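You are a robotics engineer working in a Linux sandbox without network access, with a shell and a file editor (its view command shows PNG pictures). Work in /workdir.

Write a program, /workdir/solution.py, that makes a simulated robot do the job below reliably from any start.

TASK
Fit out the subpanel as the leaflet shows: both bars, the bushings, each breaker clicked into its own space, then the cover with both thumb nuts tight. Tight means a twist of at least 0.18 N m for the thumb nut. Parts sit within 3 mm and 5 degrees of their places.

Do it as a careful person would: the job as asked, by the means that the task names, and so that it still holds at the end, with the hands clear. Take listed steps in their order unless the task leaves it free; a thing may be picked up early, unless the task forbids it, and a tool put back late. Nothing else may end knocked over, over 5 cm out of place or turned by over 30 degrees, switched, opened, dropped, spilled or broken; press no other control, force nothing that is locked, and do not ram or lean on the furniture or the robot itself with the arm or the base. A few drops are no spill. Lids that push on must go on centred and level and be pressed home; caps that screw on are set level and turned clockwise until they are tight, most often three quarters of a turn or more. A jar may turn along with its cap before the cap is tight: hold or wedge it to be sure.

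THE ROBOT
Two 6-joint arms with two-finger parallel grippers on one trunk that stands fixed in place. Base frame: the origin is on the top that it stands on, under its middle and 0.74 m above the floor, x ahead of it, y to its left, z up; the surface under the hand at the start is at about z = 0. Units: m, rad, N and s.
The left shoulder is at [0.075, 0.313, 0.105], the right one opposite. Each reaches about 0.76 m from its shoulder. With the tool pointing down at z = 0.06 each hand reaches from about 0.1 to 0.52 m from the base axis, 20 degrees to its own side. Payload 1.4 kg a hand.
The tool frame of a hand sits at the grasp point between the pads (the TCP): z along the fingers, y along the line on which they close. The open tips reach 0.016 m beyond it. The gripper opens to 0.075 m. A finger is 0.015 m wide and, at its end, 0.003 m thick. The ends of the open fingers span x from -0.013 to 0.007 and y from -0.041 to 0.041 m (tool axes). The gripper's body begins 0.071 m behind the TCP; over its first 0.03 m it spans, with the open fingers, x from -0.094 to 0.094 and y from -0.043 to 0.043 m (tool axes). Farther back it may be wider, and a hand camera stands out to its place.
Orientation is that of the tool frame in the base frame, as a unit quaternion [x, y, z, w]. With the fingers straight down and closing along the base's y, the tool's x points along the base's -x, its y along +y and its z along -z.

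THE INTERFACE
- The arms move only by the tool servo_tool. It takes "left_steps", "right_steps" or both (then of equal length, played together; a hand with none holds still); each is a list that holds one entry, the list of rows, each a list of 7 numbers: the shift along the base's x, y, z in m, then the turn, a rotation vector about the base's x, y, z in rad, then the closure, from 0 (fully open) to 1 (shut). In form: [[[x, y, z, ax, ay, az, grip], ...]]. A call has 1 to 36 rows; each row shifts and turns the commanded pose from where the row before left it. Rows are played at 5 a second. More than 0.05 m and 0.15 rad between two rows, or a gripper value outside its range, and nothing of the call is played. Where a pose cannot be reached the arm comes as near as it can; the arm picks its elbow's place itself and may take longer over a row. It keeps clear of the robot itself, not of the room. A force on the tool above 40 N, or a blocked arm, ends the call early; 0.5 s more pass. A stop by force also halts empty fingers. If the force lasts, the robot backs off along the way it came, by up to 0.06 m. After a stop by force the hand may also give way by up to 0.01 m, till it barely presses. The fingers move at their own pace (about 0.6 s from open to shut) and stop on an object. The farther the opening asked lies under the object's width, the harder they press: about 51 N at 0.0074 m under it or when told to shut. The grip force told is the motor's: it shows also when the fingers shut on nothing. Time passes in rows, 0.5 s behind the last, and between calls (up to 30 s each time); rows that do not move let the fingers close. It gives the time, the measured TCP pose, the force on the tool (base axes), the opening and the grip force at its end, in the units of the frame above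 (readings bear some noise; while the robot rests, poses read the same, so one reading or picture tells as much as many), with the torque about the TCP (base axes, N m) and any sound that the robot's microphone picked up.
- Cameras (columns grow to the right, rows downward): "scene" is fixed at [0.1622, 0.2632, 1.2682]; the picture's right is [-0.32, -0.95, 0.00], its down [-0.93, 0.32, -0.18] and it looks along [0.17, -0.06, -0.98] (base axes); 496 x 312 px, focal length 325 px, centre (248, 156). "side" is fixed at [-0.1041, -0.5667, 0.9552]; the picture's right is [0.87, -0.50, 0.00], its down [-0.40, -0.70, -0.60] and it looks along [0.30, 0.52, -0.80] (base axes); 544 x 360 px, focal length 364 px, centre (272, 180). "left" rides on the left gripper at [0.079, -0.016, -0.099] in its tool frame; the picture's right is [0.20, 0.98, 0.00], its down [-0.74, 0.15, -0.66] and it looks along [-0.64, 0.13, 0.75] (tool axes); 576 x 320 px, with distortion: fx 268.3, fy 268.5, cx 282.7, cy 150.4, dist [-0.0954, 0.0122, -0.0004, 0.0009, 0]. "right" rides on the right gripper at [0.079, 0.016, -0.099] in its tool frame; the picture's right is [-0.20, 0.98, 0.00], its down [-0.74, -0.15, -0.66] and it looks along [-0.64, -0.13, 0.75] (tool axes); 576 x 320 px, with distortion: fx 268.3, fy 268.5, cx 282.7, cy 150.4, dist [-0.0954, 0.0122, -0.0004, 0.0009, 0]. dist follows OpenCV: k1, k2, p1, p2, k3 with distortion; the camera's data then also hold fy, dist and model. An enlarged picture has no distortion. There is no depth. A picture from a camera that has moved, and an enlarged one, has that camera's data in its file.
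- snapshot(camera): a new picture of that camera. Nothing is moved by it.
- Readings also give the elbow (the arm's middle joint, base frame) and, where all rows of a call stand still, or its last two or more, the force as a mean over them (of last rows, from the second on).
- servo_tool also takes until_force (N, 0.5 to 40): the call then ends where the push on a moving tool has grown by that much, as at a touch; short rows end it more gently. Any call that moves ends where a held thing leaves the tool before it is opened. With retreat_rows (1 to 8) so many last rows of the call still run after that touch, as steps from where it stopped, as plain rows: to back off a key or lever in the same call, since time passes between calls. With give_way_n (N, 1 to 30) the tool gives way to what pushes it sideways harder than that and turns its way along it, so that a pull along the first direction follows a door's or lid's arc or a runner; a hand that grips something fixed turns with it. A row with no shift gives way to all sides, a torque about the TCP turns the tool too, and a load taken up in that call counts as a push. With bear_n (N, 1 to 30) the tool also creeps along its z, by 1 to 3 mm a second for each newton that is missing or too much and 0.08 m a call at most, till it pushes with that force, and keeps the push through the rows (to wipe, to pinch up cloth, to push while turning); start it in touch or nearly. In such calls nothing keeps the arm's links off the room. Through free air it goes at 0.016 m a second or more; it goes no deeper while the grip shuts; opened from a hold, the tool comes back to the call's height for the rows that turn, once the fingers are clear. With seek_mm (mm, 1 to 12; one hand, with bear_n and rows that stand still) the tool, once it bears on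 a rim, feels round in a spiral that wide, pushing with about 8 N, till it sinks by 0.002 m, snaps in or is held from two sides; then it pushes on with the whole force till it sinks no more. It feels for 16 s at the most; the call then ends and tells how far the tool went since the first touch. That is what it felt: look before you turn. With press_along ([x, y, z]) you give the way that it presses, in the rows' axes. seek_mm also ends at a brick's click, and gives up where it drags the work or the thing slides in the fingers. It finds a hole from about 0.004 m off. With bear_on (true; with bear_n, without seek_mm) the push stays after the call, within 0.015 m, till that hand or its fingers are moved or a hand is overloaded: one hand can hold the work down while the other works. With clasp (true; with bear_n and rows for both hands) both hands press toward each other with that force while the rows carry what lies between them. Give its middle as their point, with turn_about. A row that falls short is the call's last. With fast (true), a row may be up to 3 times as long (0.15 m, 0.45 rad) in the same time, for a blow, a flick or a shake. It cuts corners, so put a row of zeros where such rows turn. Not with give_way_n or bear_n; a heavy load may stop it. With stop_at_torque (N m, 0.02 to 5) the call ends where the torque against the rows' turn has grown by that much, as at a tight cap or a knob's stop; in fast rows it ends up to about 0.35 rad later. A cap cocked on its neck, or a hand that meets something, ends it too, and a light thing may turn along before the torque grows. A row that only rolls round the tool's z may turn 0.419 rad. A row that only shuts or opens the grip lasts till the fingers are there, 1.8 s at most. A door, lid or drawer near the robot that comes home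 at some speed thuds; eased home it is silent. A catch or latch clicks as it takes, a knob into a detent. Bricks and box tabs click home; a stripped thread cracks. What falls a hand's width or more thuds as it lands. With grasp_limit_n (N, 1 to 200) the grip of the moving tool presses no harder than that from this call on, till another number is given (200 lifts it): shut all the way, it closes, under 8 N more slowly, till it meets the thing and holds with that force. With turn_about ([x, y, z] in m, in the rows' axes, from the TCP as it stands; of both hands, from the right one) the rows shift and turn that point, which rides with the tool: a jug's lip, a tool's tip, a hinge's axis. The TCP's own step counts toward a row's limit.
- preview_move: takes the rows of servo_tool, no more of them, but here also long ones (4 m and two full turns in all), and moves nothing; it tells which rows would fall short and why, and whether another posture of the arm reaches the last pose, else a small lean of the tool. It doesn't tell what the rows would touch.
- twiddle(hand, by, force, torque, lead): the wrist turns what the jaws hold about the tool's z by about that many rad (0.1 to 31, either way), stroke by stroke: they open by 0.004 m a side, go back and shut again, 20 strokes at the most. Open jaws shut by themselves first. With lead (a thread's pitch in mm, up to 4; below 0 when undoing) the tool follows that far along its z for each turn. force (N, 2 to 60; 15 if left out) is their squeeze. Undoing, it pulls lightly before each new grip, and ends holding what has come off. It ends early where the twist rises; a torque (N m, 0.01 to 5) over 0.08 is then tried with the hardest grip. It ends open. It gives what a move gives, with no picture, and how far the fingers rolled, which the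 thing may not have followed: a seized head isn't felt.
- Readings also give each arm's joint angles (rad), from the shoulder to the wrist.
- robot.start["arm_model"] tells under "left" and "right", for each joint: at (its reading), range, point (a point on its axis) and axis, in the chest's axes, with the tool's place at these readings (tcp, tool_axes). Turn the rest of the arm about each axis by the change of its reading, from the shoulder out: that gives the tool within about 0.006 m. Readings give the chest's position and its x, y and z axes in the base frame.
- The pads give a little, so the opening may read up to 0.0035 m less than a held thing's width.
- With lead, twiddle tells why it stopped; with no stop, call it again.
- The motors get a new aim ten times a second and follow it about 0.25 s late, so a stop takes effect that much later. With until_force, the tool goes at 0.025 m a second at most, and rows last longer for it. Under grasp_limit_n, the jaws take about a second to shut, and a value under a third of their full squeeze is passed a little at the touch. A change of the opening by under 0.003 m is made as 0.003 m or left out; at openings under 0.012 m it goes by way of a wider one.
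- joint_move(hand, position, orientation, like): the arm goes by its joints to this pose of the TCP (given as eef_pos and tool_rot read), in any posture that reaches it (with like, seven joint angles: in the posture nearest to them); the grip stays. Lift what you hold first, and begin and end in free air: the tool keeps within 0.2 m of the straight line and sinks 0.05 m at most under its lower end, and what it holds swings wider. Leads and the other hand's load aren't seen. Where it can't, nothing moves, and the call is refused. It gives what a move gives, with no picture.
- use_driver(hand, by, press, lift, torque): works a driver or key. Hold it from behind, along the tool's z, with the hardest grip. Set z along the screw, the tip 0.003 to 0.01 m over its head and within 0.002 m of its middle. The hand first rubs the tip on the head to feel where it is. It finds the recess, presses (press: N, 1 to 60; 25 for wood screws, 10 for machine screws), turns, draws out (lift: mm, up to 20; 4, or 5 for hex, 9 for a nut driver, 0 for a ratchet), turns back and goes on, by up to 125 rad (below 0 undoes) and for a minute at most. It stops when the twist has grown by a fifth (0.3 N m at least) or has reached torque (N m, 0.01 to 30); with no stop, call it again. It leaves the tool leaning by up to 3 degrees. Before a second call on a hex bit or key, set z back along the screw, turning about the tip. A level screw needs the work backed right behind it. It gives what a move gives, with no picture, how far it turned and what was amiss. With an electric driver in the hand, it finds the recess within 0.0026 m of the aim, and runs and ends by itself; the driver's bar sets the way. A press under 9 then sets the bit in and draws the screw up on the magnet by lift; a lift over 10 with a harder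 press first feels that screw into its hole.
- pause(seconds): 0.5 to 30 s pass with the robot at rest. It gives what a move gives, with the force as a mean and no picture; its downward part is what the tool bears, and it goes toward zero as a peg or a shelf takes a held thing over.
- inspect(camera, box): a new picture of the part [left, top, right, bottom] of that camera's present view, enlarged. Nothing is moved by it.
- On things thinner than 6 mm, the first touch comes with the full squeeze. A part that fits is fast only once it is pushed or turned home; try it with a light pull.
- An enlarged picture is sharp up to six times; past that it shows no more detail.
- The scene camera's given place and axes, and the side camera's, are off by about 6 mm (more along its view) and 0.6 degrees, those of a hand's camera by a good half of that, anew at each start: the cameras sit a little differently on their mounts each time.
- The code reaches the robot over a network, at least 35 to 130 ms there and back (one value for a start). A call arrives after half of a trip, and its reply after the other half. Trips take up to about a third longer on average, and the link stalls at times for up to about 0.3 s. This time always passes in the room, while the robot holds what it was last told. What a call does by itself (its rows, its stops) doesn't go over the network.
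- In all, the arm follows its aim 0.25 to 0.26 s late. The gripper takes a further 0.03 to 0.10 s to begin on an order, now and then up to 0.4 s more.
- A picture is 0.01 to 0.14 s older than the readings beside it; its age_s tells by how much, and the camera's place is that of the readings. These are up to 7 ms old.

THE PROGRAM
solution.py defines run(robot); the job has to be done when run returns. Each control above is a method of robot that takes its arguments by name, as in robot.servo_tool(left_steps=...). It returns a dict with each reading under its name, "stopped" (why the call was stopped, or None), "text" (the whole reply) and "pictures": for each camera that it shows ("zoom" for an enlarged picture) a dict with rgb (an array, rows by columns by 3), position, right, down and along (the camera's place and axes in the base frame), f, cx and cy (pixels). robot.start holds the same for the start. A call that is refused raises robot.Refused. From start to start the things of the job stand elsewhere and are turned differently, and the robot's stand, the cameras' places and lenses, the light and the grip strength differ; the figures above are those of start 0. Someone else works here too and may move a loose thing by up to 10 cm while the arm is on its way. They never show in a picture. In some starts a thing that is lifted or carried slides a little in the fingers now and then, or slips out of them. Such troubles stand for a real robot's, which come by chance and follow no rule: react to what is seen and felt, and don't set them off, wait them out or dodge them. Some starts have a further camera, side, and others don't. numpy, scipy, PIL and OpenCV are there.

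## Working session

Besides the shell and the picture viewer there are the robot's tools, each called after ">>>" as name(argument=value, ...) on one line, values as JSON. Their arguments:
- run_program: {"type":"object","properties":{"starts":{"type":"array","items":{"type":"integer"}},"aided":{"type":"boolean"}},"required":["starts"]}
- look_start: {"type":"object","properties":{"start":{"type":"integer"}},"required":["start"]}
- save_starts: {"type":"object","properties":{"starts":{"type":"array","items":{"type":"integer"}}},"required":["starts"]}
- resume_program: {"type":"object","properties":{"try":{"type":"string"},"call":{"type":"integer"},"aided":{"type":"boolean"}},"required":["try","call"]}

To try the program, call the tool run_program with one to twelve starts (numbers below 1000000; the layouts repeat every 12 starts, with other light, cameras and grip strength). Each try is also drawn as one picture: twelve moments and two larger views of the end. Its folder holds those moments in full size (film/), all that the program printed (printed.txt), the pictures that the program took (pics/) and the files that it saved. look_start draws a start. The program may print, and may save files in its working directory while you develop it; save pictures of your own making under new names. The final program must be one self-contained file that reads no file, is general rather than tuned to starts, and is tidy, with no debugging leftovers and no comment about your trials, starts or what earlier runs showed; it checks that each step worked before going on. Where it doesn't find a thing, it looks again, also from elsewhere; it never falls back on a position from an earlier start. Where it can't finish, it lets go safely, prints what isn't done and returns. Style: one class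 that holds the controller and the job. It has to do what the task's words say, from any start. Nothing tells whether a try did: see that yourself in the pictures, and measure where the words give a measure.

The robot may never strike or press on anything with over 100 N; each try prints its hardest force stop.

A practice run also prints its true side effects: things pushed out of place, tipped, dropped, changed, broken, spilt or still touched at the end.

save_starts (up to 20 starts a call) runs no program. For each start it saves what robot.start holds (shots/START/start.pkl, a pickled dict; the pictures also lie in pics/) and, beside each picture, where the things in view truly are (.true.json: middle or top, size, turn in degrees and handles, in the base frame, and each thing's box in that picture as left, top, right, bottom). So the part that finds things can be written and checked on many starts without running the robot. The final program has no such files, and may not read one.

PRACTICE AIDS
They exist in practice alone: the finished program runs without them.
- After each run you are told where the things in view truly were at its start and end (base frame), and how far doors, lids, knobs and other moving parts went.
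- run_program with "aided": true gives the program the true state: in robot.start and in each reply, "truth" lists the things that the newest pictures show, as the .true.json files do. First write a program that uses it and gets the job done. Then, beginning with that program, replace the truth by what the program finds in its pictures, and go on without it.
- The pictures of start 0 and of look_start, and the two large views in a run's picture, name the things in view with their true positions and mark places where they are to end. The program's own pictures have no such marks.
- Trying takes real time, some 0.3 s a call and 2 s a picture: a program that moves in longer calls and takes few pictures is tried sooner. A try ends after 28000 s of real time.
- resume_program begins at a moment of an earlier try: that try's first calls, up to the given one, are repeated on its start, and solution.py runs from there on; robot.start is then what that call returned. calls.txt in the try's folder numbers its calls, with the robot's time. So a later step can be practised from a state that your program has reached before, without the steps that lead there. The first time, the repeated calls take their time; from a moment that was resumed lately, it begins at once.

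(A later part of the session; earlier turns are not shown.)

```bash
cd /workdir; ls; ls src dev; wc -l src/*.py; free -m
```

```text
dev
mont.py
pics
runs
shots
solution.py
src
src_027
src_028
src_033
src_034
src_041
src_043
src_044
src_048
src_057
src_058
start0
v
dev:
__pycache__
cal1.py
cal2.py
cal_027_start12.pkl
cal_027_start43.pkl
core.py
core_old.py
dl.py
e1.py
e2.py
e3.py
e4.py
e5.py
ed.py
falls.pkl
fish.py
fs.sh
full.py
guardlib.py
harness.py
kin0.py
lag.py
lib0.py
loclib.py
mbox.py
mbox2.py
mbox3.py
mfing.py
mk.py
mparts.py
ortho.py
ov.py
phys.py
planlib.py
pushlib.py
rawlib.py
rs.py
sab.py
sm.sh
t_all.py
t_bar.py
t_blind.py
t_cal.py
t_cal2.py
t_cal3.py
t_cand.py
t_col.py
t_far.py
t_find.py
t_foot.py
t_held.py
t_keep.py
t_keep2.py
t_keep3.py
t_leaf.py
t_loc2.py
t_park.py
t_plan.py
t_plan2.py
t_push.py
t_route.py
t_route2.py
t_seed.py
t_show.py
t_surv.py
t_twin.py
t_vote.py
vis0.py
why.py
x1.py
x10.py
x11.py
x12.py
x13.py
x14.py
x2.py
x3.py
x4.py
x5.py
x6.py
x7.py
x8.py
x9.py
x_collect.py

src:
__pycache__
a_base.py
b_shapes.py
c_view.py
d_find.py
e_body.py
f_sense.py
g_move.py
h_job.py
   182 src/a_base.py
   217 src/b_shapes.py
   179 src/c_view.py
   393 src/d_find.py
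   356 src/e_body.py
   326 src/f_sense.py
   433 src/g_move.py
   630 src/h_job.py
  2716 total
               total        used        free      shared  buff/cache   available
Mem:            3984         399        3204          13         676        3585
Swap:              0           0           0
```

```bash
cd /workdir; cat src/g_move.py
```

```text
    # ------------------------------------------------------------ room to move

    def other(self, a):
        return self.arms[a is self.arms[0]]

    def obstacles(self, skip=None):
        return ([(t.kind.shape, self.place_of(t), BYSTANDERS.get(t.kind.name, 0)) for t in self.things
                 if t is not skip and (t.parent is None or t.parent is self.box)]
                + [(FOOT, a.plate, 0) for a in self.arms])

    def over_slats(self, points):
        i, j = np.moveaxis(np.rint((points[..., :2] - TABLE_CORNER) / CELL).astype(int).clip(0, np.array(TABLE_CELLS) - 1), -1, 0)
        return np.hypot(self.to_slats[i, j], np.maximum(points[..., 2] - 0.012, 0))

    def leeway(self, a, postures, gap, beside=None):
        """For postures of an arm, how far it stays from where the robot's guard against itself would hold it back."""
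        b = self.other(a)
        read = [[arm.plate] + links(arm.plate, q - bend(arm.plate, q, self.x[arm.slot]))
                for arm, q in ((a, postures), (b, self.posture(b) if beside is None else beside))]
        return from_guard(a.name, gap, *read)

    def room(self, a, postures, gap, skip=None, beside=None, most=0.025, tight=False):
        """For postures of an arm, the least room that is left round it, and the height of its lowest point.

        The thing named by skip is left out, whether it lies or is held; beside is the other arm's posture.
        To a hand outside the box, that counts as solid.
        """
        frames, b, leeway = self.skeleton(a, postures), self.other(a), self.leeway(a, postures, gap, beside)
        local, needs = hand_points(a.name, gap, tight)
        points, bodies, own = apply(frames[6], local), capsules(frames), as_room(leeway)
        if a.held and a.held is not skip:
            skin = apply(a.held.T, a.held.kind.skin)
            own = np.minimum(own, (from_capsules(apply(frames[6], skin), bodies[:3] + POLE) - 0.02 * norm(skin, axis=1)).min(1))
            points, needs = np.concatenate([points, apply(frames[6], skin)], 1), np.r_[needs, 0.02 * norm(skin, axis=1)]
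        lowest = (points[..., 2] - needs).min(1)
        balls = [(p + t * (q - p), radius + 0.008) for p, q, radius in bodies[3:] for t in (0.33, 0.67, 1)]
        points = np.concatenate([points, np.stack([p for p, _ in balls], 1)], 1)
        needs = np.r_[needs, [radius for _, radius in balls]]
        theirs = self.skeleton(b, self.posture(b) if beside is None else beside)
        theirs = capsules(theirs)[2:] + [(theirs[5][:3, 3], theirs[6][:3, 3], 0.11)]
        around = np.minimum(from_capsules(points, theirs) - 0.005 - needs, 3 * (points[..., 2] - needs))
        if skip is None or skip.kind.name != "cover":
            around = np.minimum(around, self.over_slats(points) - needs)
        if self.box is not None:
            outside = (np.abs(apply(inv(self.box.T), frames[6][:, :3, 3])[:, :2]) > (0.105, 0.15)).any(1)
            own = np.minimum(own, np.where(outside, clearance([(SLAB, self.box.T, 0)], points, needs, most), most))
        return np.min([own, around.min(1), clearance(self.obstacles(skip), points, needs, most)], 0), lowest

    def spare_reach(self, a, q):
        """How much farther the wrist could get from the shoulder. The readings go on where the arm is already straight."""
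        frames = self.skeleton(a, q)
        return UPPER_ARM + FOREARM - 2 * MM - norm((frames[3] - frames[1])[..., :3, 3], axis=-1)

    def nearest(self, a, T):
        """The posture that brings the tool to a place, leaning from the pose as far as the joints need it."""
        def misses(q):
            return np.r_[untwist(inv(T) @ forward(a.base, q)) * np.repeat([60, 1], 3), 200 * min(self.spare_reach(a, q), 0)]

        offsets, q = self.x[a.slot][OFFSETS], inverse(a.base, T)[0]
        low, high = JOINT_LOW + offsets + [0.05, 0.05, 0.45, 0.05, 0.05, 0.05], upper_limits(q[2]) + offsets - 0.05
        if (q > low).all() and (q < high).all() and self.spare_reach(a, q) > 0:
            return q
        return least_squares(misses, q.clip(low + 0.01, high - 0.01), bounds=(low, high), max_nfev=30).x

    def over(self, a, T, height, gap):
        """A posture some height over a tool pose, and farther from the arm's base if there is more room there."""
        out = (T[:3, 3] - a.plate[:3, 3]) * [1, 1, 0]
        Q = np.array([self.nearest(a, shifted(T, height * way_out(T) + step * MM * out / norm(out))) for step in (0, 10, 20, 35)])
        return Q[self.room(a, Q, gap, beside=self.parking(self.other(a)), most=3 * MM)[0].round(5).argmax()]

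    def clear_part(self, a, corners, gap, ends):
        """Postures on straight lines between some, as far as they keep clear of everything and, far from a way's ends, high."""
        way = np.vstack([corners[0]] + [np.linspace(p, q, int(np.abs(q - p).max() / 0.025) + 2)[1:] for p, q in zip(corners, corners[1:])])
        T = forward(a.base, way)
        gone = np.r_[0, np.cumsum(norm(np.diff(T[:, :3, 3], axis=0), axis=1) + 0.05 * norm(np.diff(way, axis=0), axis=1))]
        i = np.unique(np.r_[np.searchsorted(gone, np.arange(0, gone[-1], 0.012)), 0, len(way) - 1])
        room, lowest = self.room(a, np.vstack([ends, way[i]]), gap)
        from_ends = norm(T[i, :3, 3] - forward(a.base, ends)[:, None, :3, 3], axis=2) + 0.05 * norm(way[i] - ends[:, None], axis=2)
        need_room = np.minimum(room[:2, None] - 0.002 - 0.3 * np.maximum(room[:2, None], 0) + 0.12 * from_ends, 0.015).min(0)
        need_height = np.minimum(lowest[:2, None] - 0.012 + 0.45 * from_ends, 0.078).min(0)
        clear = np.logical_and.accumulate((room[2:] >= need_room) & (lowest[2:] >= need_height))
        return way[:i[clear].max(initial=0) + 1]

    def ways(self, a, ends, gap):
        """Clear ways between two postures: straight, lifted at the ends, higher up, or where two random trees meet."""
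        first, last = ([q] + [self.nearest(a, shifted(forward(a.base, q), dz * UP)) for dz in (0.025, 0.05, 0.08)] for q in ends)
        trials = [first[:i] + last[:j][::-1] for i, j in ((1, 1), (2, 2), (3, 3), (4, 4), (1, 3), (3, 1), (2, 4), (4, 2))]
        for share, i, j in [(share, i, j) for share in (0.4, 1) for i, j in ((3, 3), (1, 1), (4, 4), (1, 4), (4, 1))]:
            raised = [q + share * (np.r_[q[0], RAISED, 0, q[5]] - q) for q in (first[i - 1], last[j - 1])]
            trials.append(first[:i] + raised + last[:j][::-1])
        for corners in trials:
            way = self.clear_part(a, corners, gap, ends)
            if np.allclose(way[-1], ends[1]):
                yield way
        trees = [[self.clear_part(a, lifted[:i], gap, ends) for i in (1, 3)] for lifted in (first, last)]
        for n in range(250):
            aim = ends[0] + self.rng.random() * (ends[1] - ends[0])
            aim = np.r_[aim[0], RAISED, 0, aim[5]] + self.rng.normal(size=6) * (0.3 + n / 500) * [1, 1, 1, 1, 1, 1.7]
            aim = aim.clip(JOINT_LOW + [0.17, 0.17, 0.9, 0.17, 0.5, 0.17], JOINT_HIGH - [0.17, 0.17, 0.17, 0.17, 0.5, 0.17])
            for tree in trees[::(-1) ** n]:
                branch = min(tree, key=lambda branch: norm(branch[-1] - aim))
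                tree.append(np.vstack([branch, self.clear_part(a, [branch[-1], aim], gap, ends)]))
                aim = tree[-1][-1]
            if np.allclose(trees[0][-1][-1], trees[1][-1][-1]):
                yield np.vstack([trees[0].pop(), trees[1].pop()[::-1]])

    def held_back(self, a, postures):
        """How many of some postures in a row are still ahead where the robot would hold the arm back, if it would.

        The last one may be missed by a little, and by more from afar, where the preview is less exact.
        """
        if self.leeway(a, postures, a.gap).min() < 0.02:
            text = self.robot.preview_move(**self.rows(a, [a.read] + [self.reading_for(a, q) for q in postures]))["text"]
            short = re.search(r"row (\d+): the arm would meet[^;]*; short by ([\d.]+) m", text)
            allowed = 0.003 + 0.02 * distance(self.tool(a), forward(a.base, postures[-1]))[0]
            if short and (int(short[1]) < len(postures) or float(short[2]) > allowed):
                return len(postures) + 1 - int(short[1])

    def route(self, a, goal, gap, onward=()):
        """A clear way to a posture, on which the robot won't hold the arm back and from which it can go onward."""
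        if self.room(a, goal[None], gap)[0][0] < -2 * MM:
            raise RuntimeError(f"the {a.name} arm has no room where it is to go")
        for way in islice(self.ways(a, np.array([self.posture(a), goal]), gap), 25):
            held_back = self.held_back(a, np.vstack([way[::1 + len(way) // 28], goal, *onward]))
            if held_back is None:
                return way
            if held_back <= len(onward) + 1:
                break
        raise RuntimeError(f"the {a.name} arm finds no clear way")

    # ------------------------------------------------------------ moving

    @staticmethod
    def rows(a, poses):
        grip = float(np.clip(1 - a.opening / OPEN, 0, 1))
        return {a.name + "_steps": [[[*map(float, B[:3, 3] - A[:3, 3]), *map(float, rotvec(B @ inv(A))), grip]
                                     for A, B in zip(poses, poses[1:])]]}

    def play(self, a, poses, origin=None, **options):
        """Lead the tool through poses, as its readings go. Tells why it was stopped, if it was.

        The rows start from the last reading, which makes up for how far the tool had trailed, or from an origin.
        """
        poses = [a.read if origin is None else origin, *poses]
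        for first in range(0, len(poses) - 1, 36):
            self.read(self.robot.servo_tool(**self.rows(a, poses[first:first + 37]), **options))
            if self.reply["stopped"]:
                break
        return self.reply["stopped"]

    def reading_for(self, a, q):
        """What the tool's pose reads when the joints truly stand at q."""
        learnt = self.x[a.slot]
        return forward(a.plate, q - bend(a.plate, q - bend(a.plate, q, learnt), learnt))

    def travel(self, a, goal, opening=None, alone=False, onward=()):
        """Go to a posture by a clear way, after the other arm has made room."""
        b = self.other(a)
        if not alone and np.abs(self.posture(b) - self.parking(b)).max() > 0.15:
            self.travel(b, self.parking(b), alone=True)
        if opening is not None and opening != a.opening:
            room = self.room(a, np.tile(self.posture(a), (16, 1)), np.linspace(a.gap, opening, 16))[0]
            if room.min() < min(2 * MM, room[0] - 0.5 * MM):
                self.travel(a, self.parking(a))
            self.set_fingers(a, opening)
        way = self.route(a, goal, a.gap, onward)
        T = forward(a.base, way)
        effort = np.r_[0, np.cumsum(np.max([norm(np.diff(T[:, :3, 3], axis=0), axis=1) / 0.042, norm(rotvec(T[1:] @ inv(T[:-1])), axis=1) / 0.13,
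                                            np.abs(np.diff(way, axis=0)).max(1) / 0.16], 0) + 1e-9)]
        rows = int(effort[-1]) + 5
        pace = np.minimum(np.minimum(np.arange(rows), np.arange(rows)[::-1]) * 0.3 + 0.2, 1)
        at = np.cumsum(pace) / pace.sum() * effort[-1]
        poses = [self.reading_for(a, q) for q in np.array([np.interp(at, effort, column) for column in way.T]).T]
        stopped = self.play(a, poses)
        if stopped or distance(a.read, poses[-1])[0] > 0.025:
            a.astray = not stopped
            raise RuntimeError(f"the {a.name} arm was held up on its way: {stopped}")

    @staticmethod
    def parking(a, angles=PARKED):
        return np.r_[np.sign(a.plate[1, 3]) * angles[0], angles[1:], 0, 0]

    def reading_at(self, a, T):
        return self.reading_for(a, inverse(a.base, T @ inv(twist(self.x[a.slot][LOCAL])))[0])

    def glide(self, a, T, speed=0.06, **options):
        """Move the tool straight to a true pose nearby. Tells why it was stopped, if it was."""
        goal = self.reading_at(a, T)
        shift, angle = distance(a.read, goal)
        rows = int(max(shift / (0.2 * speed), angle / (60 * speed))) + 1
        return self.play(a, [between(a.read, goal, (i + 1) / rows) for i in range(rows)], **options)

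    def settle(self, a, T, within=0.6 * MM, tries=4, speed=0.06, **options):
        """Bring the tool to a true pose nearby, through free air, and make up for the joints' friction."""
        for left in range(tries, 0, -1):
            shift, angle = distance(self.tool(a), T)
            if shift < within and angle < 0.3 + 0.5 * within / MM:
                break
            stopped = self.glide(a, T, speed, **options)
            miss = max(np.divide(distance(self.tool(a), T), (0.009, 3)))
            if stopped or miss > (2.4 if left == tries else 1):
                a.astray = not stopped
                raise RuntimeError(f"the {a.name} hand was held up: {stopped}")

    def aim_anew(self, a):
        """Bring an arm's command, which has run away from the arm, back to close by where it is."""
        shifts = np.array([(0, 0, 0.02), (0, 0, 0), *(grid(20, 20) + 0.015 * UP)])
        Q = np.array([self.nearest(a, shifted(self.tool(a), shift)) for shift in shifts])
        for q in Q[np.argsort(-self.room(a, Q, a.gap, most=0.01)[0], kind="stable")]:
            T = self.reading_for(a, q)
            with suppress(self.robot.Refused):
                self.read(self.robot.joint_move(hand=a.name, position=T[:3, 3].tolist(), like=list(self.reply[a.name + "_joint angles"]),
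                                                orientation=Rotation.from_matrix(T[:3, :3]).as_quat().tolist()))
                a.astray = False
                return
        raise RuntimeError(f"the {a.name} arm is stuck")

    def set_fingers(self, a, opening, **options):
        a.opening = opening
        self.play(a, [a.read], **options)

    # ------------------------------------------------------------ planning how a thing gets to its place

    def strain(self, a, thing, places, grasps, exact=True, slack=0.0, banned=(), lift=LIFT, tight=False):
        """The cost of holding a thing at places by grasps; only the exact one heeds what is in the way.

        Banned are pairs of an arm and a tool pose that have failed.
        """
        tools = np.array(places)[:, None] @ np.array([g.G for g in grasps]).reshape(-1, 4, 4)
        q, lifted, margin = self.reach(a, tools, lift)
        cost = np.where(margin > -0.02 * slack, 0.35 * np.exp(-np.maximum(margin, 0) / 0.15), np.inf)
        for T in [T for b, T in banned if b is a]:
            cost[(norm(tools[..., :3, 3] - T[:3, 3], axis=-1) < 0.012) & (norm(tools[..., :3, :3] - T[:3, :3], axis=(2, 3)) < 0.22)] = np.inf
        which, parked = np.isfinite(cost), self.parking(self.other(a))
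        if exact and which.any():
            openings = np.broadcast_to([g.opening for g in grasps], cost.shape)[which]
            q, lifted = q[which], lifted[which]
            room = np.concatenate([np.minimum(self.room(a, q[i], openings[i], thing, parked, 0.012, tight)[0],
                                              as_room(self.leeway(a, lifted[i], openings[i], parked)))
                                   for i in np.array_split(np.arange(len(q)), 1 + len(q) // 500)])
            cost[which] += np.where(room > -MM * slack, (1.5 + 1.5 * tight) * np.exp(-np.maximum(room, -0.01) / 0.003), np.inf)
        return cost

    def reach(self, a, tools, lift=LIFT):
        """Postures for tool poses and for a little higher up, and what the joints have to spare (rad)."""
        offsets = self.x[a.slot][OFFSETS]
        (q, margin), (lifted, above) = (inverse(a.base, T, offsets) for T in (tools, shifted(tools, lift * way_out(tools))))
        for postures, spare in ((q, margin), (lifted, above)):
            far = (postures[..., 2] < 1) & (spare > -0.15)
            spare[far] = np.minimum(spare[far], 15 * self.spare_reach(a, postures[far]))
        return q, lifted, np.minimum(margin - 0.055, above - 0.015)

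    @staticmethod
    def tipped(grasps, tips):
        """Grasps turned by some angles about the pads, so that a thing that is let go drops onto a face."""
        return [NS(G=g.G @ mm(z=10) @ ry(tip) @ mm(z=-10), opening=g.opening, cost=(tip / 17) ** 2) for tip in tips for g in grasps]

    @staticmethod
    def present_grasp(thing):
        return NS(**{**vars(thing.grasp), "G": inv(thing.T), "odd": True, "cost": 0})

    def first_grasps(self, thing, banned):
        """The grasps to plan with, and what it costs each arm to begin with each."""
        grasps, here = thing.kind.grasps, self.place_of(thing)
        if thing.parent is not None and thing.parent is not self.box:
            return grasps + [self.present_grasp(thing)], np.array([[np.inf] * len(grasps) + [0 if a is thing.parent else np.inf]
                                                                   for a in self.arms])

        begin = np.array([self.strain(a, thing, [here], grasps, banned=banned, tight=not thing.flat)[0] for a in self.arms])
        for a in self.arms if (begin + [g.cost for g in grasps]).min() > 1.5 else ():
            for g, strain in self.best_ways(a, thing, here, odd_grasps)[::5]:
                grasps, begin = grasps + [g], np.c_[begin, [strain if b is a else np.inf for b in self.arms]]
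        return grasps, begin

    def free_spots(self, thing):
        """Spots on the table where a thing could be put down, with the cost of each. The cover may go on its stand."""
        cover, spots = thing.kind.name == "cover", grid(600, 20) + [0, self.box.T[1, 3], 0.01]
        radius = 0.09 if cover else norm((thing.kind.shape.corners - thing.kind.shape.centre)[:, :2], axis=1).max()
        spots = spots[(spots[:, 0] > 0.05) & (spots[:, 0] < 0.53)]
        obstacles = self.obstacles(thing) + [(SLAB, self.place_of(t) * [[1], [1], [0], [1]] + np.diag([0, 0, 1, 0]), 0)
                                             for t in self.loose() if t is not thing and t.kind.name == "cover"]
        room = np.min([clearance(obstacles, spots[:, None], np.zeros(1), radius + 0.07), self.over_slats(spots) + cover,
                       from_capsules(spots, POLE), *[norm(spots - a.plate[:3, 3], axis=1) - 0.09 for a in self.arms]], 0) - radius
        picked = []
        for i in np.argsort(norm(spots - self.box.T[:3, 3], axis=1) / 10 - room):
            if room[i] > 0.015 and all(norm(spots[i] - spots[j]) > 0.045 for j in picked):
                picked.append(i)
        return spots[picked] * [1, 1, 0], 0.8 * np.exp(-room[picked] / 0.02)

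    def room_round(self, thing, places):
        """How far, up to some millimetres, a thing would stay from all else at each of some places."""
        s, skin = thing.kind.shape, apply(np.array(places), thing.kind.skin)
        others = np.vstack([apply(self.place_of(t), t.kind.skin) for t in self.things if t is not thing and not t.lost])
        return np.min([clearance(self.obstacles(thing), skin, np.zeros(skin.shape[1]), 0.015), from_capsules(skin, POLE).min(1),
                       clearance([(s, np.eye(4), 0)], apply(inv(np.array(places)), others), np.zeros(len(others)), 0.015)], 0)

    def stopovers(self, thing, ways, every_rest):
        """Poses on the table where a thing could change hands, their costs, and the rough strain of each arm and grasp."""
        k, here = thing.kind, self.place_of(thing)
        spots, costs = self.free_spots(thing)
        costs += 0.6 * (norm(spots - here[:3, 3], axis=1) + norm(spots - self.box.T[:3, 3], axis=1))
        handy = np.min([np.abs(norm(spots - a.plate[:3, 3], axis=1) - 0.36) for a in self.arms], 0)
        near = np.argsort(costs + 3 * handy)[:25 if every_rest else None]
        lying = max(k.rests, key=lambda rest: rest[2, :3] @ here[2, :3])
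        rests = [rest for rest in k.rests if rest is k.rests[0] or rest is lying or every_rest]
        places = np.array([shifted(rz(yaw) @ rest, spots[i]) for rest in rests for i in near for yaw in range(0, 360, 15)])
        strains = np.full((len(rests), 24 * len(near), 2, len(ways)), np.inf)
        for rest, some, table in zip(rests, np.split(places, len(rests)), strains) if len(near) else ():
            slender = k.family == "bar" and abs(rest[2, 0]) > 0.9
            above = [i for i, g in enumerate(ways) if self.above_table(rest @ g.G, g.opening) and not (slender and g.cost)]
            for n, a in enumerate(self.arms):
                table[:, n, above] = self.strain(a, thing, some, [ways[i] for i in above], False) + 0.1
        blocked = np.where(self.room_round(thing, places) < 0.012, np.inf, 0) if len(near) and k.name == "cover" else 0
        return places, np.tile(np.repeat(costs[near], 24), len(rests)) + blocked, strains.reshape(-1, 2, len(ways))

    def plan(self, thing, goals, banned=()):
        """The next carry on the cheapest way to one of the goals: arm, grasp, where to, and whether that is the goal.

        Arms and grasps change on the table. Only if need be, the thing is also turned onto other faces there.
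        """
        grasps, begin = self.first_grasps(thing, banned)
        at_goals = np.array([[self.fitting_strain(a, thing, goal, grasps, banned) for a in self.arms] for goal in goals])
        if not np.isfinite(begin.min() + at_goals.min()):
            return None
        return (self.cheapest(thing, goals, grasps, begin, at_goals, banned, False)
                or self.cheapest(thing, goals, grasps, begin, at_goals, banned, True))

    def cheapest(self, thing, goals, grasps, begin, at_goals, banned, every_rest):
        """The first carry of the best chain of carries. What is in the way is only worked out for the stopovers on it."""
        own = np.array([g.cost for g in grasps]) + 1
        ways = self.tipped(grasps, TIPS if every_rest else (0,))
        places, stay, strains = [], np.zeros(0), np.zeros((0, 2, len(ways)))
        if (begin + own + at_goals.min(0)).min() > 2.4:
            places, stay, strains = self.stopovers(thing, ways, every_rest)
        exact, regular = np.zeros(len(places), bool), np.where([g.odd for g in grasps], np.inf, own)

        def putting(table):
            return (table + [g.cost for g in ways]).reshape(*table.shape[:-1], len(ways) // len(grasps), len(grasps)).min(-2)

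        take, put = strains[..., :len(grasps)] + regular, putting(strains)
        while exact.sum() < 200:
            onward, from_place = at_goals.min(0), np.full(len(places), np.inf)
            for _ in range(3 if len(places) else 0):
                from_place = stay + 0.025 * exact.sum() * ~exact + (take + onward).min((1, 2))
                onward = np.minimum(onward, (put + from_place[:, None, None]).min(0))
            total, carries = begin + own + onward, []
            cost = total.min()
            if not np.isfinite(cost):
                break
            while len(carries) < 5 and (not carries or carries[-1][2] is not None):
                n, i = np.unravel_index(total.argmin(), total.shape)
                p = None if at_goals[:, n, i].min() <= onward[n, i] else (put[:, n, i] + from_place).argmin()
                carries.append((n, i, p))
                total = total if p is None else take[p] + onward
            unsure = [p for _, _, p in carries if p is not None and not exact[p]]
            if not unsure:
                n, i, p = carries[0]
                return NS(thing=thing, arm=self.arms[n], grasp=grasps[i], final=p is None, cost=cost,
                          place=goals[at_goals[:, n, i].argmin()] if p is None else places[p])
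            for p in unsure:
                for n, a in enumerate(self.arms):
                    chosen = np.flatnonzero(np.isfinite(strains[p, n]))
                    strains[p, n, chosen] = self.strain(a, thing, [places[p]], [ways[i] for i in chosen], banned=banned)[0]
                exact[p], take[p], put[p] = True, strains[p, :, :len(grasps)] + regular, putting(strains[p])

    def best_ways(self, a, thing, place, ways):
        """The easiest touches or odd grasps of a thing and their strains, by a random search that narrows down."""
        draws = self.rng.uniform(-1, 1, (6000, 8))
        for slack in (8, 4, 2, 1, 0):
            every = ways(thing.kind, place, draws)
            strain = partial(self.strain, a, thing, [place], banned=self.banned, tight=not (thing.flat or slack > 3))
            strains = strain([NS(G=g.pick, opening=g.opening) for g in every], slack=slack)[0]
            free = np.flatnonzero(np.isfinite(strains) & (ways is odd_grasps))
            closed = strain([NS(G=every[i].pick, opening=every[i].width) for i in free], slack=slack + 1)[0]
            strains[free[np.isinf(closed)]] = np.inf
            best = np.argsort(strains + [g.cost for g in every])[:min(60, np.isfinite(strains).sum())]
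            if not len(best):
                break
            draws = np.repeat([every[i].draw for i in best], 25, 0)
            draws = (draws + self.rng.normal(size=draws.shape) * [3, 3, 1, 1, 0.7, 0, 1, 4] * (0.04 + 0.01 * slack)).clip(-1, 1)
        return [(every[i], strains[i]) for i in best[::2]]

    def prospects(self, thing):
        """For each direction, the cost of moving a thing that way over the table and of picking it up there."""
        shifts = np.array([0.03, 0.06, 0.1])[:, None, None] * DIRECTIONS
        ways = np.array([[shifted(thing.T, share * shift) for share in np.linspace(0, 1, 7)] for shift in shifts.reshape(-1, 3)])
        room, ends = self.room_round(thing, ways.reshape(-1, 4, 4)).reshape(len(ways), -1), ways[:, -1]
        picks = np.min([(self.strain(a, thing, ends, thing.kind.grasps) + [g.cost for g in thing.kind.grasps]).min(1) for a in self.arms], 0)
        awkward = np.min([np.abs(norm(ends[:, :3, 3] - a.plate[:3, 3], axis=1) - 0.32) for a in self.arms], 0)
        costs = np.minimum(picks, 4) + 10 * awkward + 3 * np.exp(-room[:, 1:].min(1) / (5 * MM))
        costs[(room < np.minimum(room[:, :1], 4 * MM) - 1.5 * MM).any(1)] = np.inf
        return (costs.reshape(3, -1) + 3 * norm(shifts, axis=2)).min(0)

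    def plan_shift(self, thing):
        """The cheapest way to push or drag a thing toward where it is easier to pick up: an arm and its touch, if any."""
        costs, options = self.prospects(thing), []

        def promising(ways, *arguments):
            every = ways(*arguments)
            for touch in every:
                touch.cost += costs[(DIRECTIONS @ touch.direction).argmax()]
            return [touch for touch in every if touch.cost < costs.min() + 5]

        for ways in (shoves, partial(touches, drag=True)):
            for a in self.arms:
                for touch, strain in self.best_ways(a, thing, thing.T, partial(promising, ways)):
                    ends = [shifted(thing.T, share * STROKE * touch.direction) for share in (0.5, 1)]
                    options.append((touch.cost + max(strain, *self.strain(a, thing, ends, [touch], tight=True)[:, 0]), a, touch))
        return min([(np.inf, None, None)] + options, key=lambda option: option[0])[1:]

    @staticmethod
    def above_table(T, opening):
        points, needs = hand_points("left", opening)
        return (points @ T[2, :3] + T[2, 3] > needs).all()

    def fitting_strain(self, a, thing, goal, grasps, banned):
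        """The cost of holding a thing in its place, or as near to it as the fingers can go. Any grasp serves to poke."""
        cost = np.array([g.fitting if goal[2, 2] > 0.9 else 0.0 for g in grasps])
        which = np.flatnonzero(np.isfinite(cost))
        short = np.array([self.held_short(thing.kind, grasps[i]) for i in which])
        raised = [NS(G=shifted(grasps[i].G, height * UP), opening=grasps[i].opening) for i, height in zip(which, short)]
        cost[which] += 40 * short + self.strain(a, thing, [goal], raised, slack=1.5 if thing is a.held else 0.5, banned=banned,
                                                lift=(ENTRY[thing.kind.family] + 3) * MM - short[:, None])[0]
        return cost

    @staticmethod
    def held_short(k, grasp):
        """How far above its seat a thing has to be let go, so that the fingers stay off the box's rim."""
        if k.name != "bushing" or grasp.axis != 0:
            return 0.0
        tips = apply(grasp.G, finger_points(0.032, 2 * MM))
        return (RIM + 3 - NOTCH_SEAT) * MM - tips[np.abs(tips[:, 1]) < 0.008, 2].min()
```

```bash
cd /workdir; cat src/h_job.py | head -330
```

```text
    # ------------------------------------------------------------ getting to know the room

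    def look(self, source, first=()):
        v = self.picture(source)
        self.check(v, first)
        if source is self.scene or self.lacking(STOCK):
            self.search(v)
        return v

    def lacking(self, names):
        """Whether a thing was lost from its place, or one of these kinds is still to be found."""
        return any(t.lost for t in self.things) or any(self.missing(name) for name in names if name != "carton")

    def survey(self, names):
        """Look over the table from above, with the arms out of the way, until these kinds are found."""
        for angles in [None] * (not self.busy) + [PARKED] + [(swing, *RAISED) for swing in (0.6, 1.6, -0.3)]:
            for a in self.arms if angles else ():
                if not a.held and np.abs(self.posture(a) - self.parking(a, angles)).max() > 0.05:
                    self.travel(a, self.parking(a, angles), alone=True)
            v = self.look(self.scene)
            if angles is PARKED and not any(a.held for a in self.arms):
                if not self.lacking(names):
                    self.note_backdrop(v)
                elif self.backdrop is not None:
                    self.trace(v, KINDS[names[0]])
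            if not self.lacking(names) or angles is PARKED and self.box is not None and not self.busy:
                break

    def trace(self, v, k):
        """Look from several sides for a thing that has fallen: where a scene picture shows something new, and else in the box."""
        novel, patches = self.novelties(v, k, self.last_seen(k.name))
        thirds = [pixels(v, apply(self.box.T @ mm(0, y, 30), grid(100, 10))) for y in (0, 80, -80)]
        best = NS(score=0.3)
        for patch in patches[:3] + thirds:
            if self.missing(k.name) and best.score < 1.2:
                views = [v] + self.look_over(on_level(v, patch.mean(0), 0.03), 3)
                if self.missing(k.name) and len(views) > 1:
                    v.T, shapes = self.eye(self.scene), [(t.kind.shape, self.place_of(t)) for t in self.things if not t.lost]
                    for each in views:
                        weigh_pixels(each, shapes, novel if each is v else None)
                    best = max(best, locate(views, shapes, k, patch, self.rng), key=lambda found: found.score)
        if self.missing(k.name) and best.score >= 1.2:
            self.adopt(None, best)
        elif best.score > 0.3:
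            self.hints.insert(0, NS(kind=k, T=best.T, score=CERTAIN + best.score, close=True, visited=True))

    def last_seen(self, name):
        """Where on the table a thing of a kind was lost, or else the box stands."""
        return next((t for t in self.things if t.lost and t.kind.name == name), self.box).T[:3, 3] * [1, 1, 0]

    def viewpoints(self, a, point, above=0.15):
        """Postures with plenty of room, from which a hand's camera sees a point some way (rad) above the fingers."""
        azimuth, rng = np.arctan2(*(point - a.base[:3, 3])[1::-1]), np.random.default_rng(1)
        Q = rng.uniform([azimuth - 0.9, -0.5, 0.9, 0.2, -0.8, -1.9], [azimuth + 0.9, 0.9, 2.2, 1.36, 0.8, 1.9], (30000, 6))
        x, y, z = apply(inv(forward(a.base, Q) @ a.lens), point[None])[:, 0].T
        Q = Q[(z > 0.2) & (z < 0.38) & (np.abs(x / z) < 0.35) & (np.abs(y / z + above) < 0.15 - (above - 0.15) / 4)
              & (np.abs(Q[:, 0] - 0.45 * np.sign(a.plate[1, 3])) < 1.95)][:200]
        if not len(Q):
            return Q
        room, lowest = self.room(a, Q, OPEN, beside=self.parking(self.other(a)), most=0.05)
        return Q[(room > 0.04) & (lowest > 0.12)]

    def calibrate(self, a, count):
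        """Look at the box from very different postures, to learn where the hand and its camera truly are."""
        Q, used = self.viewpoints(a, apply(self.box.T, self.box.kind.shape.centre)), []
        for n in range(count):
            far = np.min([norm((Q - q) * [1, 1.5, 1.5, 1.5, 1.5, 0.7], axis=1) for q in used], 0) if used else np.zeros(len(Q))
            used.append(Q[(far - 0.2 * np.abs(Q - self.posture(a)).max(1)).argmax()])
            self.travel(a, used[-1])
            self.look(a) if n > 1 else self.check(self.picture(a))

    def look_over(self, point, count=1):
        """Pictures of a point from above, and from some other sides, by the nearer free hand's camera."""
        for a in sorted(self.arms, key=lambda a: abs(norm(point - a.base[:3, 3]) - 0.38) + 0.1 * (norm(a.q - self.parking(a)) < 0.3)):
            Q, views = self.viewpoints(a, point, 0.3), []
            if len(Q) and not a.held:
                rays = (forward(a.base, Q) @ a.lens)[:, :3, 3] - point
                costs, rays = 2 * norm(rays, axis=1), rays / norm(rays, axis=1)[:, None]
                for _ in range(count):
                    i = (costs - 2 * rays[:, 2] + 0.15 * np.abs(Q - self.posture(a)).max(1)).argmin()
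                    costs += 2 * np.maximum(0.6 - norm(rays - rays[i], axis=1), 0)
                    self.travel(a, Q[i], OPEN)
                    views.append(self.look(a))
                return views
        return []

    def follow_hints(self, names):
        """Take a close look where things of these kinds may be, as long as they are missing."""
        for hint in sorted(self.hints, key=lambda h: -h.score)[:8]:
            if hint.kind.name in names and hint.kind.name not in BYSTANDERS and self.missing(hint.kind.name) and not hint.visited:
                hint.visited = True
                self.look_over(hint.T[:3, 3])

    def sweep(self, name):
        """Go over the table with the hands' cameras, from where a thing was last seen, until all of a kind are found."""
        start = self.last_seen(name)
        points = [p for p in grid(1600, 170) + start if -0.15 < p[0] < 0.72 and abs(p[1] - self.box.T[1, 3]) < 0.75]
        for point in sorted(points, key=lambda p: norm(p - start)):
            if self.missing(name):
                self.look_over(point)
        hints = [hint for hint in self.hints if hint.kind.name == name and hint.close]
        if hints and self.missing(name):
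            self.hints.remove(hints[0])
            self.adopt(None, hints[0])
        if self.missing(name):
            raise RuntimeError(f"a {name} is nowhere to be seen")

    def at_hand(self, name):
        """The things of a kind that are still to be fitted and whose places are known; those in the box go first."""
        things = [t for t in self.things if t.kind.name == name and not t.lost and t.parent is not self.box]
        return [t for t in things if t.parent is None and not t.flat] or things

    # ------------------------------------------------------------ taking and putting down

    def hover(self, a, T, opening=None):
        self.travel(a, self.over(a, T, HOVER, a.gap if opening is None else opening), opening, onward=[self.nearest(a, T)])

    def rise(self, a, height=HOVER):
        T = self.tool(a)
        top = forward(a.base, self.over(a, T, height, a.gap))
        if norm(top[:3, 3] - T[:3, 3] - height * way_out(T)) > 5 * MM:
            self.settle(a, forward(a.base, self.nearest(a, shifted(T, 0.8 * LIFT * way_out(T)))), 5 * MM)
        self.settle(a, top, 5 * MM, speed=0.08)

    def corners_of(self, thing, grow=0.0):
        s = thing.kind.shape
        return apply(self.place_of(thing), s.corners + grow * np.sign(s.corners - s.centre))

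    def as_planned(self, thing, planned):
        """Whether a thing lies about as a plan has it."""
        if thing.lost or thing not in self.things:
            raise RuntimeError(f"the {thing.kind.name} is not where it was")
        return max(np.divide(distance(thing.T, planned), (0.012, 10))) < 1

    def approach(self, a, thing, G, opening):
        """Hover over a tool pose on a thing and look. Tells whether it lies as was thought, with room for the hand.

        The pose counts as failed until the caller takes that back.
        """
        planned = thing.T
        self.banned.append((a, thing.T @ G))
        self.hover(a, thing.T @ G, opening)
        self.fade(thing.slot, 1, spread(1, 1, 0, 0, 0, 1.5))
        self.look(a, [thing])
        if self.as_planned(thing, planned) and thing.kind.name != "cover":
            v = self.picture(a, self.corners_of(thing, 0.004))
            self.tell_from_twins(v, thing)
            self.observe(v, thing)
        if not self.as_planned(thing, planned):
            self.banned.pop()
            return False
        return (np.isfinite(self.strain(a, thing, [thing.T], [NS(G=G, opening=opening)], slack=1.0, tight=not thing.flat)).all()
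                and not self.held_back(a, self.nearest(a, thing.T @ G)[None]))

    def push(self, a, T, direction, length=STROKE):
        """Lower a fingertip, or what is held, behind a thing and push it. Tells how far it should have gone."""
        self.settle(a, shifted(T, 0.008 * way_out(T)), 1.0 * MM, 3, until_force=20)
        self.settle(a, T, 1.0 * MM, 2)
        self.glide(a, shifted(T, length * direction), 0.03, until_force=15)
        gone = (self.tool(a) - T)[:3, 3] @ direction
        self.glide(a, shifted(T, (gone - 5 * MM) * direction))
        return gone - 3.5 * MM

    def drag(self, a, T, direction):
        """Set a fingertip on a thing and draw it along with a steady press. Tells how far it should have gone."""
        self.settle(a, shifted(T, 0.004 * UP), 1.0 * MM, 3)
        self.glide(a, shifted(T, -0.001 * UP), 0.015, until_force=5)
        led = 0.0
        for n in range(16):
            if led < 1.3 * STROKE and (T - self.tool(a))[2, 3] < 5 * MM:
                ahead = 3 * MM * (a.force[2] > 4 or n > 4)
                self.play(a, [shifted(a.read, ahead * direction + np.clip((a.force[2] - 7) / 3, -1.5, 1.5) * MM * UP)])
                led += ahead
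        gone = (self.tool(a) - T)[:3, 3] @ direction
        self.play(a, [shifted(a.read, 0.008 * UP)])
        return 0.7 * gone

    def follow(self, a, thing, shift):
        """Take a hand up from a thing that should have moved by some shift, and look. Tells whether it has moved."""
        before, thing.T = thing.T, shifted(thing.T, shift)
        self.fade(thing.slot, 1, lying_spread(thing.kind, 3 + 0.15 * norm(shift) / MM, 10))
        self.rise(a)
        self.look(a, [thing])
        return distance(thing.T, before)[0] > 3 * MM

    def shift(self, thing):
        """Move a thing a short way toward where it is easier to pick up. Tells whether there was a way to try it."""
        a, touch = self.plan_shift(thing)
        if touch and self.approach(a, thing, touch.G, touch.opening):
            T = thing.T @ touch.G
            self.settle(a, shifted(T, LIFT * way_out(T)), 2.5 * MM, 2, until_force=22)
            if self.follow(a, thing, (self.drag if touch.on_top else self.push)(a, T, touch.direction) * touch.direction):
                self.banned.pop()
        return touch is not None

    def poke(self, thing, bar):
        """Do the same with the end of a bar, which reaches into narrower places than the fingers."""
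        planned, costs = thing.T, self.prospects(thing)
        goals = [T for direction in DIRECTIONS[costs < costs.min() + 0.5] for T in pokes(bar.kind, thing.kind, planned, direction)
                 if self.room_round(bar, [T])[0] > MM]
        if not goals or self.plan(bar, goals, self.banned) is None:
            return False
        a, seat = self.fetch(bar.kind.name, inv(self.box.T) @ np.array(goals))
        goal = self.box.T @ seat
        self.banned.append((a, goal @ inv(a.held.T)))
        self.hover(a, goal @ inv(a.held.T))
        self.look_at_load(a)
        self.look(a, [thing])
        if self.as_planned(thing, planned):
            T, direction = shifted(goal, (thing.T - planned)[:3, 3]) @ inv(a.held.T), DIRECTIONS[(DIRECTIONS @ goal[:3, 0]).argmax()]
            self.settle(a, shifted(T, LIFT * UP), 2.5 * MM, 2, until_force=22)
            self.follow(a, thing, self.push(a, T, direction, 3 * STROKE) * direction)
        self.banned.pop()
        self.set_aside(a)
        self.look_over(thing.T[:3, 3])
        return True

    def out_of_grasp(self, thing, strain=np.inf):
        """Whether no hand can take a thing where it lies, with less than some strain."""
        return self.first_grasps(thing, self.banned)[1].min() >= strain

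    def shift_out(self):
        """Move out what lies where no hand can take it, while the box is empty and a bar can serve for that."""
        self.empty_hands()
        for thing in [t for t in self.loose() if t.kind.grasps and self.out_of_grasp(t)]:
            for _ in range(12):
                bars = [bar for bar in self.at_hand("neutral bar") if bar is not thing]
                if thing.lost or not (self.out_of_grasp(thing, 0.7) and (bars and self.poke(thing, bars[0]) or self.shift(thing))):
                    break

    def take(self, a, thing, g):
        """Pick a thing up by a grasp, unless a close look shows that it lies otherwise. Tells whether it is held as planned."""
        if not self.approach(a, thing, g.pick, g.opening):
            return False
        k, T = thing.kind, thing.T @ g.pick
        for opening in np.minimum(g.opening + np.array([16, 10, 5]) * MM, OPEN) if k.name != "cover" else ():
            q = self.nearest(a, T)[None]
            if self.room(a, q, opening, thing)[0][0] > 3 * MM and self.leeway(a, q, opening)[0] > 0.015:
                a.opening = opening
                break
        thing.lost = not thing.flat  # What lies askew has to be traced anew if this fails.
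        self.settle(a, shifted(T, LIFT * way_out(T)), 2.5 * MM, 2, until_force=22)
        self.settle(a, shifted(T, 0.006 * way_out(T)), 1.5 * MM, 2, until_force=20)
        self.settle(a, T, 1.0 * MM, 2)
        self.set_fingers(a, 0.0)
        if not g.width - 0.005 < a.gap < g.opening - 0.004:
            self.let_go(a, g)
            raise RuntimeError(f"the fingers did not close on the {k.name}")
        self.hand_over(thing, a, self.tool(a) @ inv(g.G), spread(*[0.1] * 6))
        self.loosen(thing, spread(2.5, 0.3, 2.5, 1, 7, 1) if g.odd else spread(1.3, 0.2, 1.6, 0.5, 0.8, 0.5))
        thing.grasp, thing.lost = g, False
        self.banned.pop()
        self.rise(a, 0.03)
        self.look_at_load(a)
        return max(np.divide(distance(thing.T, inv(g.G)), (0.005, 4))) < 1

    def holds(self, a):
        """Whether the fingers still have their thing between them."""
        if a.held and a.gap < a.held.grasp.width - 0.005:
            self.lose(a.held)
        return a.held is not None

    def look_at_load(self, a, v=None):
        """See how the thing in a hand sits; it may have slid in the fingers, which only a close picture can settle."""
        thing, close, before = a.held, v is None, a.held.T
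        if not self.holds(a):
            raise RuntimeError(f"the {thing.kind.name} has left the fingers")
        v = self.picture(a, self.corners_of(thing, 0.008)) if close else v
        self.loosen(thing, spread(0.4, 0.05, 0.4, 0.1, 0.5, 0.1))
        if close and self.tell_from_twins(v, thing):
            self.distrust(thing)
        H, place, s = self.sensitivity(v, thing), self.place_of(thing), thing.kind.shape
        L = np.kron(np.eye(2), self.tool(a)[:3, :3]) @ lever(apply(thing.T, s.centre) - [0, 0, 0.01])
        still, slid = (track(v, thing.kind, place, H @ self.P @ H.T + spread(*[0.2] * 6) + L @ doubt @ L.T)
                       for doubt in (0 * SLIDE, SLIDE))
        if slid.match > still.match + 0.1 and slid.count > 0.5 * still.count:
            if not close:
                return self.look_at_load(a)
            self.hand_over(thing, a, slid.T, spread(*[0.2] * 6))
            self.loosen(thing, spread(1.5, 0.2, 1.5, 0.5, 3, 0.5))
        self.observe(v, thing)
        if distance(thing.T, before)[1] > 25:
            raise RuntimeError(f"the {thing.kind.name} sits otherwise in the fingers")

    @staticmethod
    def distrust(thing):
        """Have a held thing put down, looked at and picked up anew before it is fitted."""
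        thing.grasp = NS(**{**vars(thing.grasp), "fitting": np.inf})

    def let_go(self, a, grasp):
        self.set_fingers(a, grasp.opening)
        self.rise(a)

    def releases(self, a, places, slack, banned):
        """The tool poses that set the thing in a hand down at places most easily, and their costs."""
        grasps, thing = self.tipped([self.present_grasp(a.held)], TIPS + (36, -36)), a.held
        costs = self.strain(a, thing, places, grasps, slack=slack, banned=banned) + [g.cost for g in grasps]
        if not np.isfinite(costs.min()):
            raise RuntimeError(f"there is no room to put the {thing.kind.name} down")
        tools = places @ np.array([g.G for g in grasps])[costs.argmin(1)]
        return shifted(tools, -apply(tools @ thing.T, thing.kind.shape.corners)[..., 2].min(1)[:, None] * UP), costs.min(1)

    def put_down(self, a, place):
        """Set the thing in a hand down on the table."""
        thing, T = a.held, self.releases(a, place[None], 1.0, self.banned)[0][0]
        self.banned.append((a, T))
        self.hover(a, T)
        self.look(a)
        self.look_at_load(a)
        T, stand = self.releases(a, place[None], 2.0, self.banned[:-1])[0][0], STAND * (thing.kind.name == "cover")
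        if self.room_round(thing, [place])[0] < 3 * MM:
            raise RuntimeError(f"something lies where the {thing.kind.name} was to go")
        for height, within in [(0.018, 0.002)] if thing.grasp.odd else [(0.010, 0.002), (0.003, 0.0012)]:
            self.settle(a, shifted(T, (stand + height) * UP), within, 2)
        self.glide(a, shifted(T, -1.0 * MM * UP), 0.02, until_force=10)
        self.banned.pop()
        doubt = 1.5 + distance(self.place_of(thing), place)[1] / 8
        self.hand_over(thing, None, settled(thing.kind, self.place_of(thing)), lying_spread(thing.kind, doubt, 1.3 * doubt))
        self.let_go(a, thing.grasp)

    def set_aside(self, a):
        """Put the thing in a hand down wherever it goes most easily."""
        spots, costs = self.free_spots(a.held)
        near = np.argsort(costs + np.abs(norm(spots - a.plate[:3, 3], axis=1) - 0.3))[:12]
        places = np.array([shifted(rz(yaw) @ rest, spots[i]) for i in near for rest in a.held.kind.rests for yaw in range(0, 360, 30)])
        height = apply(places, a.held.kind.shape.corners)[..., 2].max(1)
        blocked = 100 * (self.room_round(a.held, places) < 0.01)
        self.put_down(a, places[(self.releases(a, places, 0.0, self.banned)[1] + 20 * height + blocked).argmin()])
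```

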